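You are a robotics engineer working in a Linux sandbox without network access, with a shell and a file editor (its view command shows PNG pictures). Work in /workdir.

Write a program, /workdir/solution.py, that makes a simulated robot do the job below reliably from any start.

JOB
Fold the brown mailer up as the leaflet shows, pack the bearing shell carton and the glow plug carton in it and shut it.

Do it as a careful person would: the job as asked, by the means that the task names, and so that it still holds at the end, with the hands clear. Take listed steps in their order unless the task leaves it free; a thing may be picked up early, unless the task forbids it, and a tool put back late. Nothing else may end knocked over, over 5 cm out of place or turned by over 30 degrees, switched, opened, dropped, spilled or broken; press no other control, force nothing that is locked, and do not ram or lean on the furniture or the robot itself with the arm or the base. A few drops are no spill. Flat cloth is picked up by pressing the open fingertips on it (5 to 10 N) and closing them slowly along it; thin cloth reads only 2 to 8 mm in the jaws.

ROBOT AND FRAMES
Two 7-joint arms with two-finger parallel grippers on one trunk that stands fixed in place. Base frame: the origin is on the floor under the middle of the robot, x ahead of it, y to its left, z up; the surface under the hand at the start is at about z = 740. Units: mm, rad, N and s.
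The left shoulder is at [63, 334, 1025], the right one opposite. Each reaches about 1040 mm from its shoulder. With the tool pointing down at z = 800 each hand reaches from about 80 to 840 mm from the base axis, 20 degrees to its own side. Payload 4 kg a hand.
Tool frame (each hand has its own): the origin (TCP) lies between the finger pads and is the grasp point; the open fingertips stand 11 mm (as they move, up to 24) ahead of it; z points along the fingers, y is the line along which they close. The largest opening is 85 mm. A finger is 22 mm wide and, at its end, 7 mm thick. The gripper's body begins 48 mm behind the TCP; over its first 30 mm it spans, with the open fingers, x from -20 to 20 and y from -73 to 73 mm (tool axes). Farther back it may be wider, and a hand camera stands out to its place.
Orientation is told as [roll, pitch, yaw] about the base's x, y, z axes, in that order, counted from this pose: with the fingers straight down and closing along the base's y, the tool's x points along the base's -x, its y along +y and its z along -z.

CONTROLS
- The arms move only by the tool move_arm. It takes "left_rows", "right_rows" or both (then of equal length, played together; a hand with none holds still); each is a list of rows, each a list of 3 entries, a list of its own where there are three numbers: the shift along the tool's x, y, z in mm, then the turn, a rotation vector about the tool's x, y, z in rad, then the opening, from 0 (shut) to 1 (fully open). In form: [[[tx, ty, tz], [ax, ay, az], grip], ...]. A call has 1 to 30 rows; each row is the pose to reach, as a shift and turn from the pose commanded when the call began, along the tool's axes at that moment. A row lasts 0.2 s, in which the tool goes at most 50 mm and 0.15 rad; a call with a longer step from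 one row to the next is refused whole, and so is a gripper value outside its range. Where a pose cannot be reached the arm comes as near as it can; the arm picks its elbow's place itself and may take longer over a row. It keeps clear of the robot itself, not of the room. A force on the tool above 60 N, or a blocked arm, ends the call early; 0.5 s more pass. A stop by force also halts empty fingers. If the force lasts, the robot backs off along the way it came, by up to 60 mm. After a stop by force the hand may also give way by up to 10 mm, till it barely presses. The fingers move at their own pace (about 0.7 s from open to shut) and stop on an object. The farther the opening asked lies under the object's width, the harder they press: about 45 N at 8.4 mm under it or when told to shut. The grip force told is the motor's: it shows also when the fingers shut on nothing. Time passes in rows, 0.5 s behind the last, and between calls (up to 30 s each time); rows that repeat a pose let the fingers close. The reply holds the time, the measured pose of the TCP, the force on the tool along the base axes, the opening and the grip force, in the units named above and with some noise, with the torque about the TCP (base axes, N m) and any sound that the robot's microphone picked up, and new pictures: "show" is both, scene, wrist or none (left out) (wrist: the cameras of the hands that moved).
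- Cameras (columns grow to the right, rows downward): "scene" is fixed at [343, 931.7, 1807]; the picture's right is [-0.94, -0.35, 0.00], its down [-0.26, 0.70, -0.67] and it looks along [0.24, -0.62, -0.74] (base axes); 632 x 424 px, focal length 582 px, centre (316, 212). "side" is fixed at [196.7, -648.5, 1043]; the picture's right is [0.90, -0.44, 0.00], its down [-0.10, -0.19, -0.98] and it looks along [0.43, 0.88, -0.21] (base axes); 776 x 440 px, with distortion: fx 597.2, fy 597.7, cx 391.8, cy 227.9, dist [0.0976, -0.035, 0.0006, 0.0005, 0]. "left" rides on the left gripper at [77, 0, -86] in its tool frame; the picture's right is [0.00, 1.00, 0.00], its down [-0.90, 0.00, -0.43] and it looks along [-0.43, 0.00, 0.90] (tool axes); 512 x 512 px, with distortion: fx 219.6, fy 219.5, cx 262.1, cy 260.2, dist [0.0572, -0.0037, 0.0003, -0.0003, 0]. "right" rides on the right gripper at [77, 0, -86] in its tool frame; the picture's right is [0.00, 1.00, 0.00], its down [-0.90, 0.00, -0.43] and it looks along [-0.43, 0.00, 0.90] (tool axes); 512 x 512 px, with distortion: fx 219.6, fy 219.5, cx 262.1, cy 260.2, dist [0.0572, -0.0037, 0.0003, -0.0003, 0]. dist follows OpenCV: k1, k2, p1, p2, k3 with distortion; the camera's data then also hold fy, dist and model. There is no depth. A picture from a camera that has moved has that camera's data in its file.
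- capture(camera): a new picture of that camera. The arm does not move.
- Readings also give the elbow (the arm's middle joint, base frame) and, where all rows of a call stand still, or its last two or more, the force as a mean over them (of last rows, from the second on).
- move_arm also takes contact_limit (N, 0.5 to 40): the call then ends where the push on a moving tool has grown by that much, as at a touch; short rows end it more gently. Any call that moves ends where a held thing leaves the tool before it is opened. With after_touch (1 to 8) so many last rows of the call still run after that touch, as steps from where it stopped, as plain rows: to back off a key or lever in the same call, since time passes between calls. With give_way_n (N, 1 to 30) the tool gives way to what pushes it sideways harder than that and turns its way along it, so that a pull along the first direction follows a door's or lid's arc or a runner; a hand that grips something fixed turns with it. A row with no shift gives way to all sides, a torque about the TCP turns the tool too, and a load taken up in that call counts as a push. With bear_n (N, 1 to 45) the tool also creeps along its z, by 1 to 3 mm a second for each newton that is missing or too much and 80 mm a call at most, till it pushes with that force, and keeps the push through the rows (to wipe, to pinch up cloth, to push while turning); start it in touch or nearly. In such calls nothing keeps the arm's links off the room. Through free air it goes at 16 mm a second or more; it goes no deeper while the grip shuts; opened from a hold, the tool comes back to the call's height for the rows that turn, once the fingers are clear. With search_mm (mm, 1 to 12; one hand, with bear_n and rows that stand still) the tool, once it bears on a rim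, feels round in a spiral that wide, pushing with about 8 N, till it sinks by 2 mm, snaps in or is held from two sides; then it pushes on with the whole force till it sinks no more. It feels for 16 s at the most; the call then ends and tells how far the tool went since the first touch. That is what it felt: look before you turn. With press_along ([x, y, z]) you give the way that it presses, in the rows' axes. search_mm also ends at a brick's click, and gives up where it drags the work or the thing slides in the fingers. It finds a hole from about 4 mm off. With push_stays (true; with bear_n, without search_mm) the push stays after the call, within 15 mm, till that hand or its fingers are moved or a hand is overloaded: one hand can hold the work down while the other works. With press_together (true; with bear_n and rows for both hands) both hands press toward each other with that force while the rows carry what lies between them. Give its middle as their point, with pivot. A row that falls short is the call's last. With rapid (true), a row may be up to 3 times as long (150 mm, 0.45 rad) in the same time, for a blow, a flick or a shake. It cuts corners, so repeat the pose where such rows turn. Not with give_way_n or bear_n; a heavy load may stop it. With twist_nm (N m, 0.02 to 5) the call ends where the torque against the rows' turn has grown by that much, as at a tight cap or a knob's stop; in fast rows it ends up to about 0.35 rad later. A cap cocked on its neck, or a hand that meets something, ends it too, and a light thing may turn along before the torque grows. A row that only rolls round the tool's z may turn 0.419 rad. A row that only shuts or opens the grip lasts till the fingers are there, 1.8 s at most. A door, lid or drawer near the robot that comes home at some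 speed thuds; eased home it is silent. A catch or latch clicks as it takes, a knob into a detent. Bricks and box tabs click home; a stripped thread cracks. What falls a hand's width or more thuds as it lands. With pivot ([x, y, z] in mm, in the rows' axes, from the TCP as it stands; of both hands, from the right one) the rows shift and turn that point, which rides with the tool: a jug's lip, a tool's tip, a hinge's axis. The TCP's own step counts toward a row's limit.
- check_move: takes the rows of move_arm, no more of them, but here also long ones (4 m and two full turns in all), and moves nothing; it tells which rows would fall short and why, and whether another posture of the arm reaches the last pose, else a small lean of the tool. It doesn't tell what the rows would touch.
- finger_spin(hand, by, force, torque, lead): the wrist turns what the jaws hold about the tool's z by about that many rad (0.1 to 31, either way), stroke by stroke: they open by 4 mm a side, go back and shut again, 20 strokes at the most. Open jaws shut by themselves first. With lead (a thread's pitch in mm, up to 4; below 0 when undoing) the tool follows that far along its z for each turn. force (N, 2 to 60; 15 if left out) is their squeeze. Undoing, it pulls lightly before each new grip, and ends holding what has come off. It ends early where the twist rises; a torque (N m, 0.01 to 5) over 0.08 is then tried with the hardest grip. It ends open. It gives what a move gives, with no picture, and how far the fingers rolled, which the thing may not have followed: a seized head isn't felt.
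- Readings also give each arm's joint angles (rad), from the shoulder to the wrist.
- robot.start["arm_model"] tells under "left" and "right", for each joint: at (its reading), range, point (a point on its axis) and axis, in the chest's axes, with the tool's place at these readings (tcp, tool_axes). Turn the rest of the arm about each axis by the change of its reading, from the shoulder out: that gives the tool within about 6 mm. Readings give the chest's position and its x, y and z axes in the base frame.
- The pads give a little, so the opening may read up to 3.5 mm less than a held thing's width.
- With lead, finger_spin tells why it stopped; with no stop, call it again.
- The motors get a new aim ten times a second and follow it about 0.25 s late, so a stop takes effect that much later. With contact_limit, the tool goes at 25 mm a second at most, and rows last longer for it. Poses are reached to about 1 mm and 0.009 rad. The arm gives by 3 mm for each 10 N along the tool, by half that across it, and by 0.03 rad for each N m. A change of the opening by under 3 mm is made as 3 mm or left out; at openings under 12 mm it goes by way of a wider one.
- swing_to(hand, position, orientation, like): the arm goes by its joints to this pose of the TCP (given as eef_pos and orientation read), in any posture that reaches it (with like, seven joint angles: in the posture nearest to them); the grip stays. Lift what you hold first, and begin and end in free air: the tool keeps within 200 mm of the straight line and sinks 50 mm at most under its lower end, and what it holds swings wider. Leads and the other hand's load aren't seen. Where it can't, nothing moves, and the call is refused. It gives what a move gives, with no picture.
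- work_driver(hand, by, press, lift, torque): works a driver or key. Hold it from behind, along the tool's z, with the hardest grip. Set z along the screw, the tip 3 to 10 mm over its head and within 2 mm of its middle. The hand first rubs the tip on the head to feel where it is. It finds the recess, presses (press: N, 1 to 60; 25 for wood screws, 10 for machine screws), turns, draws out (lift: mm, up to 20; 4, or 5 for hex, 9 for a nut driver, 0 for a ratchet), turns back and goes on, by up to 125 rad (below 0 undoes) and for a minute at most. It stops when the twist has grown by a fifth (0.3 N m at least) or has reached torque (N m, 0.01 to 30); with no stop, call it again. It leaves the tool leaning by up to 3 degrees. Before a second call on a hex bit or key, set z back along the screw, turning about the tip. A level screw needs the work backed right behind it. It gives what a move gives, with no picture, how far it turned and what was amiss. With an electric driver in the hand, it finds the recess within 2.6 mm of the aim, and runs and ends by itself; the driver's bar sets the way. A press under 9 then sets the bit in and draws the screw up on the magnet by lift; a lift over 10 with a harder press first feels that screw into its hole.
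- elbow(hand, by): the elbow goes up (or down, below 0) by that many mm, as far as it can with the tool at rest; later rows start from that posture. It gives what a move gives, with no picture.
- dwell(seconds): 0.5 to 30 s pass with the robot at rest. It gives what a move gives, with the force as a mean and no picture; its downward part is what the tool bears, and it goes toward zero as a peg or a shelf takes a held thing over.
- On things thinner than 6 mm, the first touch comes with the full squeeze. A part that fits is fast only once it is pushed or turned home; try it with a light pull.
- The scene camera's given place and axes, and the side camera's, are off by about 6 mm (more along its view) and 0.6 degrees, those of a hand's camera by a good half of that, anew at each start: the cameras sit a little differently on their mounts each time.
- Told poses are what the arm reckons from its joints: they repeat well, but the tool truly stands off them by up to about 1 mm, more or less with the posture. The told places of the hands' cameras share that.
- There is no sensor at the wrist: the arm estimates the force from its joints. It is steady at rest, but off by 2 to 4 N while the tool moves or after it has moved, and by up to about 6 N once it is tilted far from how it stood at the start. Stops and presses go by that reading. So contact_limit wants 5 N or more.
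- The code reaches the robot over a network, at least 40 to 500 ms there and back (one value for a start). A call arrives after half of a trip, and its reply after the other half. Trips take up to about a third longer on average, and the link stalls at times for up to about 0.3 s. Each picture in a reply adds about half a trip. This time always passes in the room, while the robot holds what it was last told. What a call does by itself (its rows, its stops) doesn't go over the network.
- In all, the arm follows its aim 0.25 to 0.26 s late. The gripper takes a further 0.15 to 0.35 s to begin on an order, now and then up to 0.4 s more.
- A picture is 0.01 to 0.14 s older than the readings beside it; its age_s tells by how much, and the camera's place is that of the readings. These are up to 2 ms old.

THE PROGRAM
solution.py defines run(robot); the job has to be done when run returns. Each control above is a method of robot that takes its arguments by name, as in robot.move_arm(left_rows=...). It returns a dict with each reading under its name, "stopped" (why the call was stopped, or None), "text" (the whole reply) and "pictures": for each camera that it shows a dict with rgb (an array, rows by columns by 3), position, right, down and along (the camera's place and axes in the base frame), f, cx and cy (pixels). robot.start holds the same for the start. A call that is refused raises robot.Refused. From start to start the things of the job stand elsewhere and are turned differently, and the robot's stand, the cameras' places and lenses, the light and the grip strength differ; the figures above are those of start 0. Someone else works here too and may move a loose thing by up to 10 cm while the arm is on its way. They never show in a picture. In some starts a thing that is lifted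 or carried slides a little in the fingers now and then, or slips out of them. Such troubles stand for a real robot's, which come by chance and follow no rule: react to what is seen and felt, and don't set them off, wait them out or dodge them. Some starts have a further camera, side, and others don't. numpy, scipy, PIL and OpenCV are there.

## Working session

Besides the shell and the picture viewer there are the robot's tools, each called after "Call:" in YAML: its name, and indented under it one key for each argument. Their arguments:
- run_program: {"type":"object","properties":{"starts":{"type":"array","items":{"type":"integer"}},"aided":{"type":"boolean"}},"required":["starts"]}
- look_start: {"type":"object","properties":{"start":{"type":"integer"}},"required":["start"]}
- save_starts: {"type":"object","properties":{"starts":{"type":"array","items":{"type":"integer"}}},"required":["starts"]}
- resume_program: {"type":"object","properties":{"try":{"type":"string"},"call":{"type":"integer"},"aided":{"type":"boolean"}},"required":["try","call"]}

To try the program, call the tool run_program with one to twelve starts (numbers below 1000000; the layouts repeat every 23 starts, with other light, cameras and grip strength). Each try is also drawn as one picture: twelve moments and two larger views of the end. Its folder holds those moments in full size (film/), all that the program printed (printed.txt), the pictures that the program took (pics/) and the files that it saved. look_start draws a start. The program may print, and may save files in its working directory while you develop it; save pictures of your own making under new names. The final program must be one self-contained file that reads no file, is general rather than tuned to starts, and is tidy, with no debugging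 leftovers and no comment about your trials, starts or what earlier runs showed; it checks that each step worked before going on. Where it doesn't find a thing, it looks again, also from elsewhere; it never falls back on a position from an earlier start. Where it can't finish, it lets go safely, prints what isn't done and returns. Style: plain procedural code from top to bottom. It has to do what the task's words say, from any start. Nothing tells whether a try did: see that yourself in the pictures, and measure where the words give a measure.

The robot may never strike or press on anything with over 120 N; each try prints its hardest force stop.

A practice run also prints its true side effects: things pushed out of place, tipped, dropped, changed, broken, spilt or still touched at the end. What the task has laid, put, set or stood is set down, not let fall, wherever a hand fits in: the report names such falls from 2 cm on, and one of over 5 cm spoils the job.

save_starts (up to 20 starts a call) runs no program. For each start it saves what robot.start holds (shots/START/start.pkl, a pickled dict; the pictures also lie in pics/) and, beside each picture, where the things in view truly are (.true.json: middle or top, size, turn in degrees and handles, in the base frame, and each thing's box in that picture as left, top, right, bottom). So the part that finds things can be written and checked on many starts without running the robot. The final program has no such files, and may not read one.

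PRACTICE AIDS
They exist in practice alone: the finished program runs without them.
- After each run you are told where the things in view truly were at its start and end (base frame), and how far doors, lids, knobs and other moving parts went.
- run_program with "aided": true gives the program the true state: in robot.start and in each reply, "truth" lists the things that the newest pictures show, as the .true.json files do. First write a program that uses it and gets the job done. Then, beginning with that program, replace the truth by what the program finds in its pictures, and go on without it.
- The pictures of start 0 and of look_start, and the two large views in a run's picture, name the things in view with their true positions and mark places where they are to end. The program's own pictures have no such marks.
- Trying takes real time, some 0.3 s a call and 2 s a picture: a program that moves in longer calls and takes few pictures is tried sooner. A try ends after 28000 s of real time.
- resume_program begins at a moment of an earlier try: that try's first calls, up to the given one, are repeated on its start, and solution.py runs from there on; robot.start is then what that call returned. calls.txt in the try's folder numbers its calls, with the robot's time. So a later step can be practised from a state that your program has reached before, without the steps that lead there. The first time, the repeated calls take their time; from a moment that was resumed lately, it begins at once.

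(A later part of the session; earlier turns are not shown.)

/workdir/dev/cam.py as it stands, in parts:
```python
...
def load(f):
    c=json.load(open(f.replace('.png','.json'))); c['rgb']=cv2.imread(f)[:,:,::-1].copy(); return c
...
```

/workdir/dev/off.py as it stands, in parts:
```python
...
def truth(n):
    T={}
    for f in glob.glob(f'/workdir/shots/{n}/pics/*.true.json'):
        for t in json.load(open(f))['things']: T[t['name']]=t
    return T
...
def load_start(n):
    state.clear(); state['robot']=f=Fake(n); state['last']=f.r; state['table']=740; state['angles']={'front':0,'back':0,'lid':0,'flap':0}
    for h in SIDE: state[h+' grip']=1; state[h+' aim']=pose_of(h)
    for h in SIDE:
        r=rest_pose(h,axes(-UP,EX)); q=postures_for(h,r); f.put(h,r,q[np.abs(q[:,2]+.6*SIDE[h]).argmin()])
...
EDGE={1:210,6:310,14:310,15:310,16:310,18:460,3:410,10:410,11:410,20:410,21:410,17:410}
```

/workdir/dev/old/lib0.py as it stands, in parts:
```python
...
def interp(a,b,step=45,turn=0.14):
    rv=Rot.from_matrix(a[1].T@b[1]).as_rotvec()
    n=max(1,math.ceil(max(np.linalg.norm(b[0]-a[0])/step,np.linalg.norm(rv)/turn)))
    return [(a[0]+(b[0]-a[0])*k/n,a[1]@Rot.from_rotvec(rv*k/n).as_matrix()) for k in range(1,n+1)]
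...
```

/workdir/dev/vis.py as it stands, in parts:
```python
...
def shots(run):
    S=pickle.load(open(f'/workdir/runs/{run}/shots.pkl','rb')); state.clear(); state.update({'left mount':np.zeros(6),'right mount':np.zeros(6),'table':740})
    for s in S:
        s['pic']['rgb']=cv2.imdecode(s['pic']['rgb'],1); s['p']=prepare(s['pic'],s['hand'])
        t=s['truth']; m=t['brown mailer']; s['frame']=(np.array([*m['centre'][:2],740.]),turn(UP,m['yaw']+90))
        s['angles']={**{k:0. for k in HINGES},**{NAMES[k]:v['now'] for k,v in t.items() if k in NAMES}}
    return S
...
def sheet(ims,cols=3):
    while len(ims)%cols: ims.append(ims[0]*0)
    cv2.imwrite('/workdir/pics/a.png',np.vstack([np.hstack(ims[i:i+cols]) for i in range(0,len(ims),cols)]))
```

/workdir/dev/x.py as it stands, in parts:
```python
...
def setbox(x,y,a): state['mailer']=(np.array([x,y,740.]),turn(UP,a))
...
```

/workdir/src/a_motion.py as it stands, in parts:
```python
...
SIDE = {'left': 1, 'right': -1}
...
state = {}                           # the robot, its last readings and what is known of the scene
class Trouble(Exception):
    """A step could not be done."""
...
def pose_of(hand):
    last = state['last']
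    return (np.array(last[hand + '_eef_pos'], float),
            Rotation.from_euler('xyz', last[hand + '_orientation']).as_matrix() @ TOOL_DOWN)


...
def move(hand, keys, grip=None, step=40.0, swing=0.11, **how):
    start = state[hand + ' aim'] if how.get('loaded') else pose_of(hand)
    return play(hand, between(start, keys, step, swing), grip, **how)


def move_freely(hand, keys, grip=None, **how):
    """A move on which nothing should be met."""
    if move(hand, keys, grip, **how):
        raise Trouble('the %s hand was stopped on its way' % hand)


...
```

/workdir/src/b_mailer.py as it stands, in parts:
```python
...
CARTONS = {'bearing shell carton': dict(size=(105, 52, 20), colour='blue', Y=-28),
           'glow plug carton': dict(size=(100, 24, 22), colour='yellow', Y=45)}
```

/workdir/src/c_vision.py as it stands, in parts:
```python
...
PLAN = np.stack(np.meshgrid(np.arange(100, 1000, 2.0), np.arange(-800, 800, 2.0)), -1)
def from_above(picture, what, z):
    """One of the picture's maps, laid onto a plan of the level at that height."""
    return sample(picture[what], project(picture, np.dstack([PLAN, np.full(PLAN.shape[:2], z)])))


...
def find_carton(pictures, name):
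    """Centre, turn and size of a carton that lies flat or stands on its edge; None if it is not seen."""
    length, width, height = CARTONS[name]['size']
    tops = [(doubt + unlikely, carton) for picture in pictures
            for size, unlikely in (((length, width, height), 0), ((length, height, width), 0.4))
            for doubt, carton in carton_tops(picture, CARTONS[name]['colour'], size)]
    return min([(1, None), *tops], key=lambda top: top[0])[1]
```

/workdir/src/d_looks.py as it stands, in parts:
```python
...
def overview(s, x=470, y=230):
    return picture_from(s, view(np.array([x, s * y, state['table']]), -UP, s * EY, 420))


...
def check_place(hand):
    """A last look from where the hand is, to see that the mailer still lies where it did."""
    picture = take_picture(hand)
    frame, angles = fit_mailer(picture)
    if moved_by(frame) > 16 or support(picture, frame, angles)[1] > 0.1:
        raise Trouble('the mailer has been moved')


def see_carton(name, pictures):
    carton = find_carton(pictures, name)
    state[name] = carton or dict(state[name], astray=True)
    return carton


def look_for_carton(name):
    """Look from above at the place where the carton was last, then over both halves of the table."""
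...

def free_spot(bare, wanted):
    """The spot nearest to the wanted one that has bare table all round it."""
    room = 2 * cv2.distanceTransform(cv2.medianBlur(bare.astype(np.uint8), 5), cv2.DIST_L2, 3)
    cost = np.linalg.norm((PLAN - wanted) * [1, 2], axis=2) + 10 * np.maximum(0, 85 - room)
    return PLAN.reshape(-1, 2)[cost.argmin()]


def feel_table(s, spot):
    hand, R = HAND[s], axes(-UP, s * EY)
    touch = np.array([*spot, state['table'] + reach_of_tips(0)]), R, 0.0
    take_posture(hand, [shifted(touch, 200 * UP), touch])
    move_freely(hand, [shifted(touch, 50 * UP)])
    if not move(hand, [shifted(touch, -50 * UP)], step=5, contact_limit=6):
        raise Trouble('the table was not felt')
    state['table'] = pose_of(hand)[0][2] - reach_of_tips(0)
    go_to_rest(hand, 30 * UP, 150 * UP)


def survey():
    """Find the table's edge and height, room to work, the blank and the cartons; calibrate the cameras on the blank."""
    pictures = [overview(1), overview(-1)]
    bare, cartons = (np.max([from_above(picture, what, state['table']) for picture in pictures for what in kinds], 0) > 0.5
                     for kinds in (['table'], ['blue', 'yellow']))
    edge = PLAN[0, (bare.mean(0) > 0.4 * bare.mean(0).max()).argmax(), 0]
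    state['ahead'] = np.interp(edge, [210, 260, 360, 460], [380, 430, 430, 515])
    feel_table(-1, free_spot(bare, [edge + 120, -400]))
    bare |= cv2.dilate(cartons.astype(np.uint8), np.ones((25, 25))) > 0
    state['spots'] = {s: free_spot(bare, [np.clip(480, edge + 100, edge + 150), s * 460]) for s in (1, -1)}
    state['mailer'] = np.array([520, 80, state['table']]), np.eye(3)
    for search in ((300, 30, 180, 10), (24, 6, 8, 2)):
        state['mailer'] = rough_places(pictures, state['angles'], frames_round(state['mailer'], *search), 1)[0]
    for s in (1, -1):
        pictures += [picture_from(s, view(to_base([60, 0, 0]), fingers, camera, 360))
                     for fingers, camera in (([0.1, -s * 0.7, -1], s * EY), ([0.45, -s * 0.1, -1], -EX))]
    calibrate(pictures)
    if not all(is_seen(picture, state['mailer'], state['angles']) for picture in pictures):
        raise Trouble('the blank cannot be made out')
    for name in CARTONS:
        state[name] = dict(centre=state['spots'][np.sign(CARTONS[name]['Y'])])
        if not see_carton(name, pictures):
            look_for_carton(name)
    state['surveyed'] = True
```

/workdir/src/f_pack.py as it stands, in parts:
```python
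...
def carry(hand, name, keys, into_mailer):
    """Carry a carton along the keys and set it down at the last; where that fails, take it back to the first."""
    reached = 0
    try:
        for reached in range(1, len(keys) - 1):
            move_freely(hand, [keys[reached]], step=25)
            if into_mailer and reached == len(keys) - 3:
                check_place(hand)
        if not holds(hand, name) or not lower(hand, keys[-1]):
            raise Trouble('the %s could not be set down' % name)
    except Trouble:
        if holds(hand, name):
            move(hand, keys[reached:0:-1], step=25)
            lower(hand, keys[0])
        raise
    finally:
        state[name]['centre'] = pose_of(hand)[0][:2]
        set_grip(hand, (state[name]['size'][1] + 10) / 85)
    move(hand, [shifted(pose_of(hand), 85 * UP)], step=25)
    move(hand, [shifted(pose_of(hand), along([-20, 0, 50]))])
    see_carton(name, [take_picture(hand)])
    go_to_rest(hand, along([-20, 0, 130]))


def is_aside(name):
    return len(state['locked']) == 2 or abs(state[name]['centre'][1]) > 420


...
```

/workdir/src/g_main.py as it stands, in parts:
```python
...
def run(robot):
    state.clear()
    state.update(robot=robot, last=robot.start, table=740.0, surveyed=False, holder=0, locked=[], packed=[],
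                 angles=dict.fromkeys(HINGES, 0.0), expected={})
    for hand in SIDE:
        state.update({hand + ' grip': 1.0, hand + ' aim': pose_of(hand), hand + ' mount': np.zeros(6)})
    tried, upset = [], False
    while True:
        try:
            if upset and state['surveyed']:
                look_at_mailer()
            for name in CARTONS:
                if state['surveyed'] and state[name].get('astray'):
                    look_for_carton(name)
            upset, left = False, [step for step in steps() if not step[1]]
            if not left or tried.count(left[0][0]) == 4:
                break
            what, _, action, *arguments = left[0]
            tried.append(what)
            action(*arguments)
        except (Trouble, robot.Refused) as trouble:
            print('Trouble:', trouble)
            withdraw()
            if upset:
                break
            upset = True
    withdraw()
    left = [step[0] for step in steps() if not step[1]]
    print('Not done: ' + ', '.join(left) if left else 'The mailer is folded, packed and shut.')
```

```bash
cd /workdir && python - <<'P'
p='/workdir/src/f_pack.py'; s=open(p).read()
def rep(a,b):
    global s
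    assert a in s,a
    s=s.replace(a,b)
rep('''    reached = 0
    try:
        for reached in range(1, len(keys) - 1):
            move_freely(hand, [keys[reached]], step=25)
            if into_mailer and reached == len(keys) - 3:
                check_place(hand)
''','''    passed = []
    try:
        for key in keys[1:-1]:
            move_freely(hand, [key], step=25)
            passed.append(key)
            if into_mailer and key is keys[-3]:
                check_place(hand)
''')
rep("move(hand, keys[reached:0:-1], step=25)","move(hand, passed[::-1] or keys[:1], step=25)")
open(p,'w').write(s)
p='/workdir/src/d_looks.py'; s=open(p).read()
rep("step=5, contact_limit=6):\n        raise Trouble('the table","step=5, contact_limit=8):\n        raise Trouble('the table")
rep("    pictures = [overview(1), overview(-1)]\n","    state.update({hand + ' mount': np.zeros(6) for hand in SIDE})\n    pictures = [overview(1), overview(-1)]\n")
open(p,'w').write(s)
p='/workdir/src/g_main.py'; s=open(p).read()
rep(", hand + ' mount': np.zeros(6)})","})")
open(p,'w').write(s)
P
cat > dev/v11.py <<'P'
exec(open('dev/vis.py').read())
ims=[]
for r in ('041_start1','041_start12','041_start14','041_start18','042_start3','042_start0'):
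  S=shots(r); pictures=[S[0]['p'],S[4]['p']]
  bare, cartons = (np.max([from_above(picture, what, state['table']) for picture in pictures for what in kinds], 0) > 0.5 for kinds in (['table'], ['blue', 'yellow']))
  edge = PLAN[0, (bare.mean(0) > 0.4 * bare.mean(0).max()).argmax(), 0]; t=free_spot(bare, [edge + 120, -400]); b0=bare.copy()
  bare |= cv2.dilate(cartons.astype(np.uint8), np.ones((25, 25))) > 0
  sp=[free_spot(bare, [np.clip(480, edge + 100, edge + 150), s * 460]) for s in (1, -1)]; print(r,edge,t,sp)
  im=np.dstack([cartons*255,b0*160,bare*90]).astype(np.uint8).copy()
  for q in [t,*sp]: cv2.circle(im,(int((q[0]-100)/2),int((q[1]+800)/2)),5,(255,255,255),-1)
  ims.append(cv2.resize(im,None,fx=.55,fy=.55,interpolation=cv2.INTER_AREA))
sheet(ims,6)
P
python dev/v11.py
```

```text
041_start1 206.0 [ 326. -400.] [array([294., 432.]), array([ 356., -460.])]
041_start12 314.0 [ 434. -400.] [array([464., 460.]), array([ 464., -460.])]
041_start14 310.0 [ 430. -400.] [array([460., 460.]), array([ 460., -460.])]
041_start18 462.0 [ 548. -448.] [array([562., 394.]), array([ 562., -460.])]
042_start3 410.0 [ 524. -404.] [array([510., 460.]), array([ 510., -460.])]
042_start0 406.0 [ 526. -400.] [array([492., 474.]), array([ 506., -460.])]
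```

View /workdir/pics/a.png

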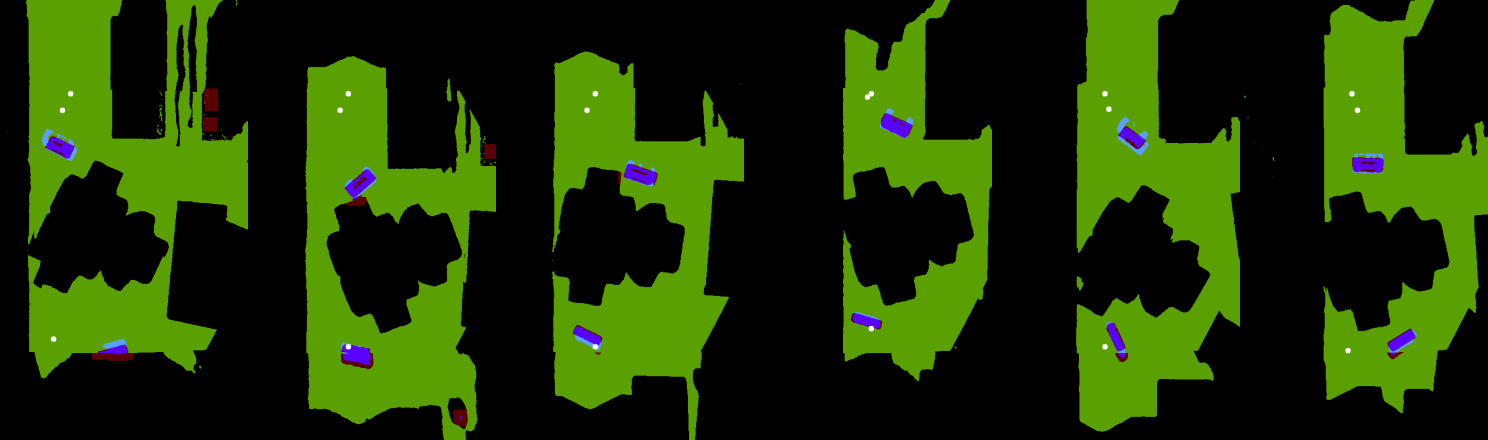

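```bash
cd /workdir && python - <<'P'
import pickle,cv2,numpy as np
ims=[]
for r in ('041_start1','041_start18'):
    S=pickle.load(open(f'runs/{r}/shots.pkl','rb'))
    for i in (0,4,5): ims.append(cv2.resize(cv2.imdecode(S[i]['pic']['rgb'],1)[:,:,::-1],(420,420),interpolation=cv2.INTER_AREA))
cv2.imwrite('pics/a.png',np.vstack([np.hstack(ims[:3]),np.hstack(ims[3:])]))
P
```

```text
(no output)
```

View /workdir/pics/a.png

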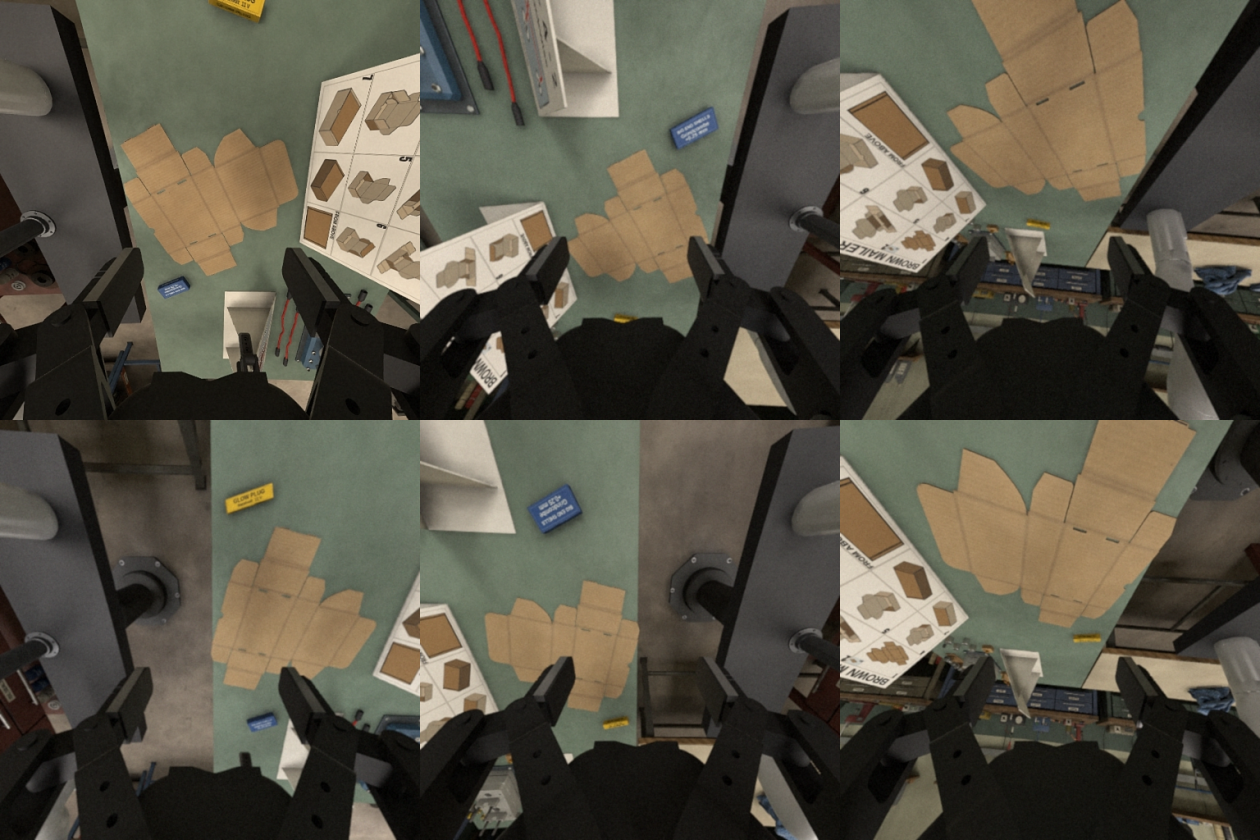

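```bash
cd /workdir && python - <<'P'
p='/workdir/src/d_looks.py'; s=open(p).read()
def rep(a,b):
    global s
    assert a in s,a
    s=s.replace(a,b)
rep('''def free_spot(bare, wanted):''','''def bare_table(pictures):
    return np.max([from_above(picture, 'table', state['table']) for picture in pictures], 0) > 0.5


def free_spot(bare, wanted):''')
rep('''    bare, cartons = (np.max([from_above(picture, what, state['table']) for picture in pictures for what in kinds], 0) > 0.5
                     for kinds in (['table'], ['blue', 'yellow']))
''','''    bare = bare_table(pictures)
''')
rep('''    bare |= cv2.dilate(cartons.astype(np.uint8), np.ones((25, 25))) > 0
    state['spots'] = {s: free_spot(bare, [np.clip(480, edge + 100, edge + 150), s * 460]) for s in (1, -1)}
''','')
rep('''    for name in CARTONS:
        state[name] = dict(centre=state['spots'][np.sign(CARTONS[name]['Y'])])
        if not see_carton(name, pictures):
            look_for_carton(name)
''','''    bare = bare_table(pictures)
    for name in CARTONS:
        state[name] = dict(centre=np.array([edge + 150, 450 * np.sign(CARTONS[name]['Y'])]))
        if not see_carton(name, pictures):
            look_for_carton(name)
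        bare |= np.linalg.norm(PLAN - state[name]['centre'], axis=2) < 75
    state['spots'] = {s: free_spot(bare, [np.clip(480, edge + 100, edge + 150), s * 460]) for s in (1, -1)}
''')
open(p,'w').write(s)
p='/workdir/src/f_pack.py'; s=open(p).read()
rep("    return len(state['locked']) == 2 or abs(state[name]['centre'][1]) > 420\n","""    y = state[name]['centre'][1]
    return len(state['locked']) == 2 or abs(y) > abs(state['spots'][1 if y > 0 else -1][1]) - 35
""")
open(p,'w').write(s)
P
cat > dev/v11.py <<'P'
exec(open('dev/vis.py').read())
for r in ('041_start1','041_start12','041_start14','041_start18','042_start3','042_start0'):
  S=shots(r); pictures=[S[i]['p'] for i in (0,4,1,2,5,6)]; bare=bare_table(pictures[:2])
  edge = PLAN[0, (bare.mean(0) > 0.4 * bare.mean(0).max()).argmax(), 0]; bare=bare_table(pictures)
  for n in CARTONS: bare |= np.linalg.norm(PLAN - find_carton(pictures,n)['centre'], axis=2) < 75
  print(r,edge,[free_spot(bare, [np.clip(480, edge + 100, edge + 150), s * 460]) for s in (1, -1)])
P
python dev/v11.py
cat > dev/o6.py <<'P'
# dry run of the whole program on the fake robot, with stubbed sight: catches coding errors and reach problems
exec(open('/workdir/dev/off.py').read())
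def one(n):
    load_start(n); T=truth(n); m=T['brown mailer']; edge=EDGE.get(n,360); f=state['robot']; f.Refused=KeyboardInterrupt; f.start=f.r
    def survey():
        state.update(surveyed=True,ahead=np.interp(edge,[210,260,360,460],[380,430,430,515]),spots={s:np.array([np.clip(480,edge+100,edge+150),s*460]) for s in(1,-1)}); setbox(*m['centre'][:2],m['yaw']+90)
        for k in CARTONS: state[k]=dict(centre=np.array(T[k]['centre'][:2]),yaw=T[k]['yaw'],size=CARTONS[k]['size'])
    def fit(p): return state['mailer'],{**state['angles'],**state['expected']}
    def see(name,p): state[name].pop('astray',0); state[name]['yaw']=math.degrees(math.atan2(*pose_of(p[0])[1][1::-1,0])); return True
    globals().update(survey=survey,fit_mailer=fit,is_seen=lambda *a:True,support=lambda *a:(1,0),take_picture=lambda h:h,see_carton=see,holds=lambda *a:True,pinches=lambda h:True)
    old=f.move_arm
    def mv(**k):
        r=old(**k); state['clicks']=2
        if k.get('contact_limit') in (10,8,25): r['stopped']=None
        return r
    f.move_arm=mv; run(f); w=f.worst
    return n,[(k,round(v,2)) for k,v in sorted(w.items(),key=lambda x:x[1]) if v<.08 and ('go_to_rest' not in k or 'miss' in k)][:5]
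import multiprocessing as mp
with mp.Pool(2,maxtasksperchild=1) as p:
    for r in p.imap(one,map(int,sys.argv[1:])): print(r)
P
time python dev/o6.py 0 13
```

```text
041_start1 206.0 [array([356., 460.]), array([ 356., -460.])]
041_start12 314.0 [array([464., 460.]), array([ 464., -460.])]
041_start14 310.0 [array([460., 460.]), array([ 460., -460.])]
041_start18 462.0 [array([562., 460.]), array([ 562., -460.])]
042_start3 410.0 [array([510., 460.]), array([ 510., -460.])]
042_start0 406.0 [array([492., 474.]), array([ 506., -460.])]
The mailer is folded, packed and shut.
(0, [])
The mailer is folded, packed and shut.
(13, [])
real	0m16.294s
user	0m29.748s
sys	0m0.147s
```

```bash
cd /workdir && ./mk dev/watch.py
```

```text
ok
```

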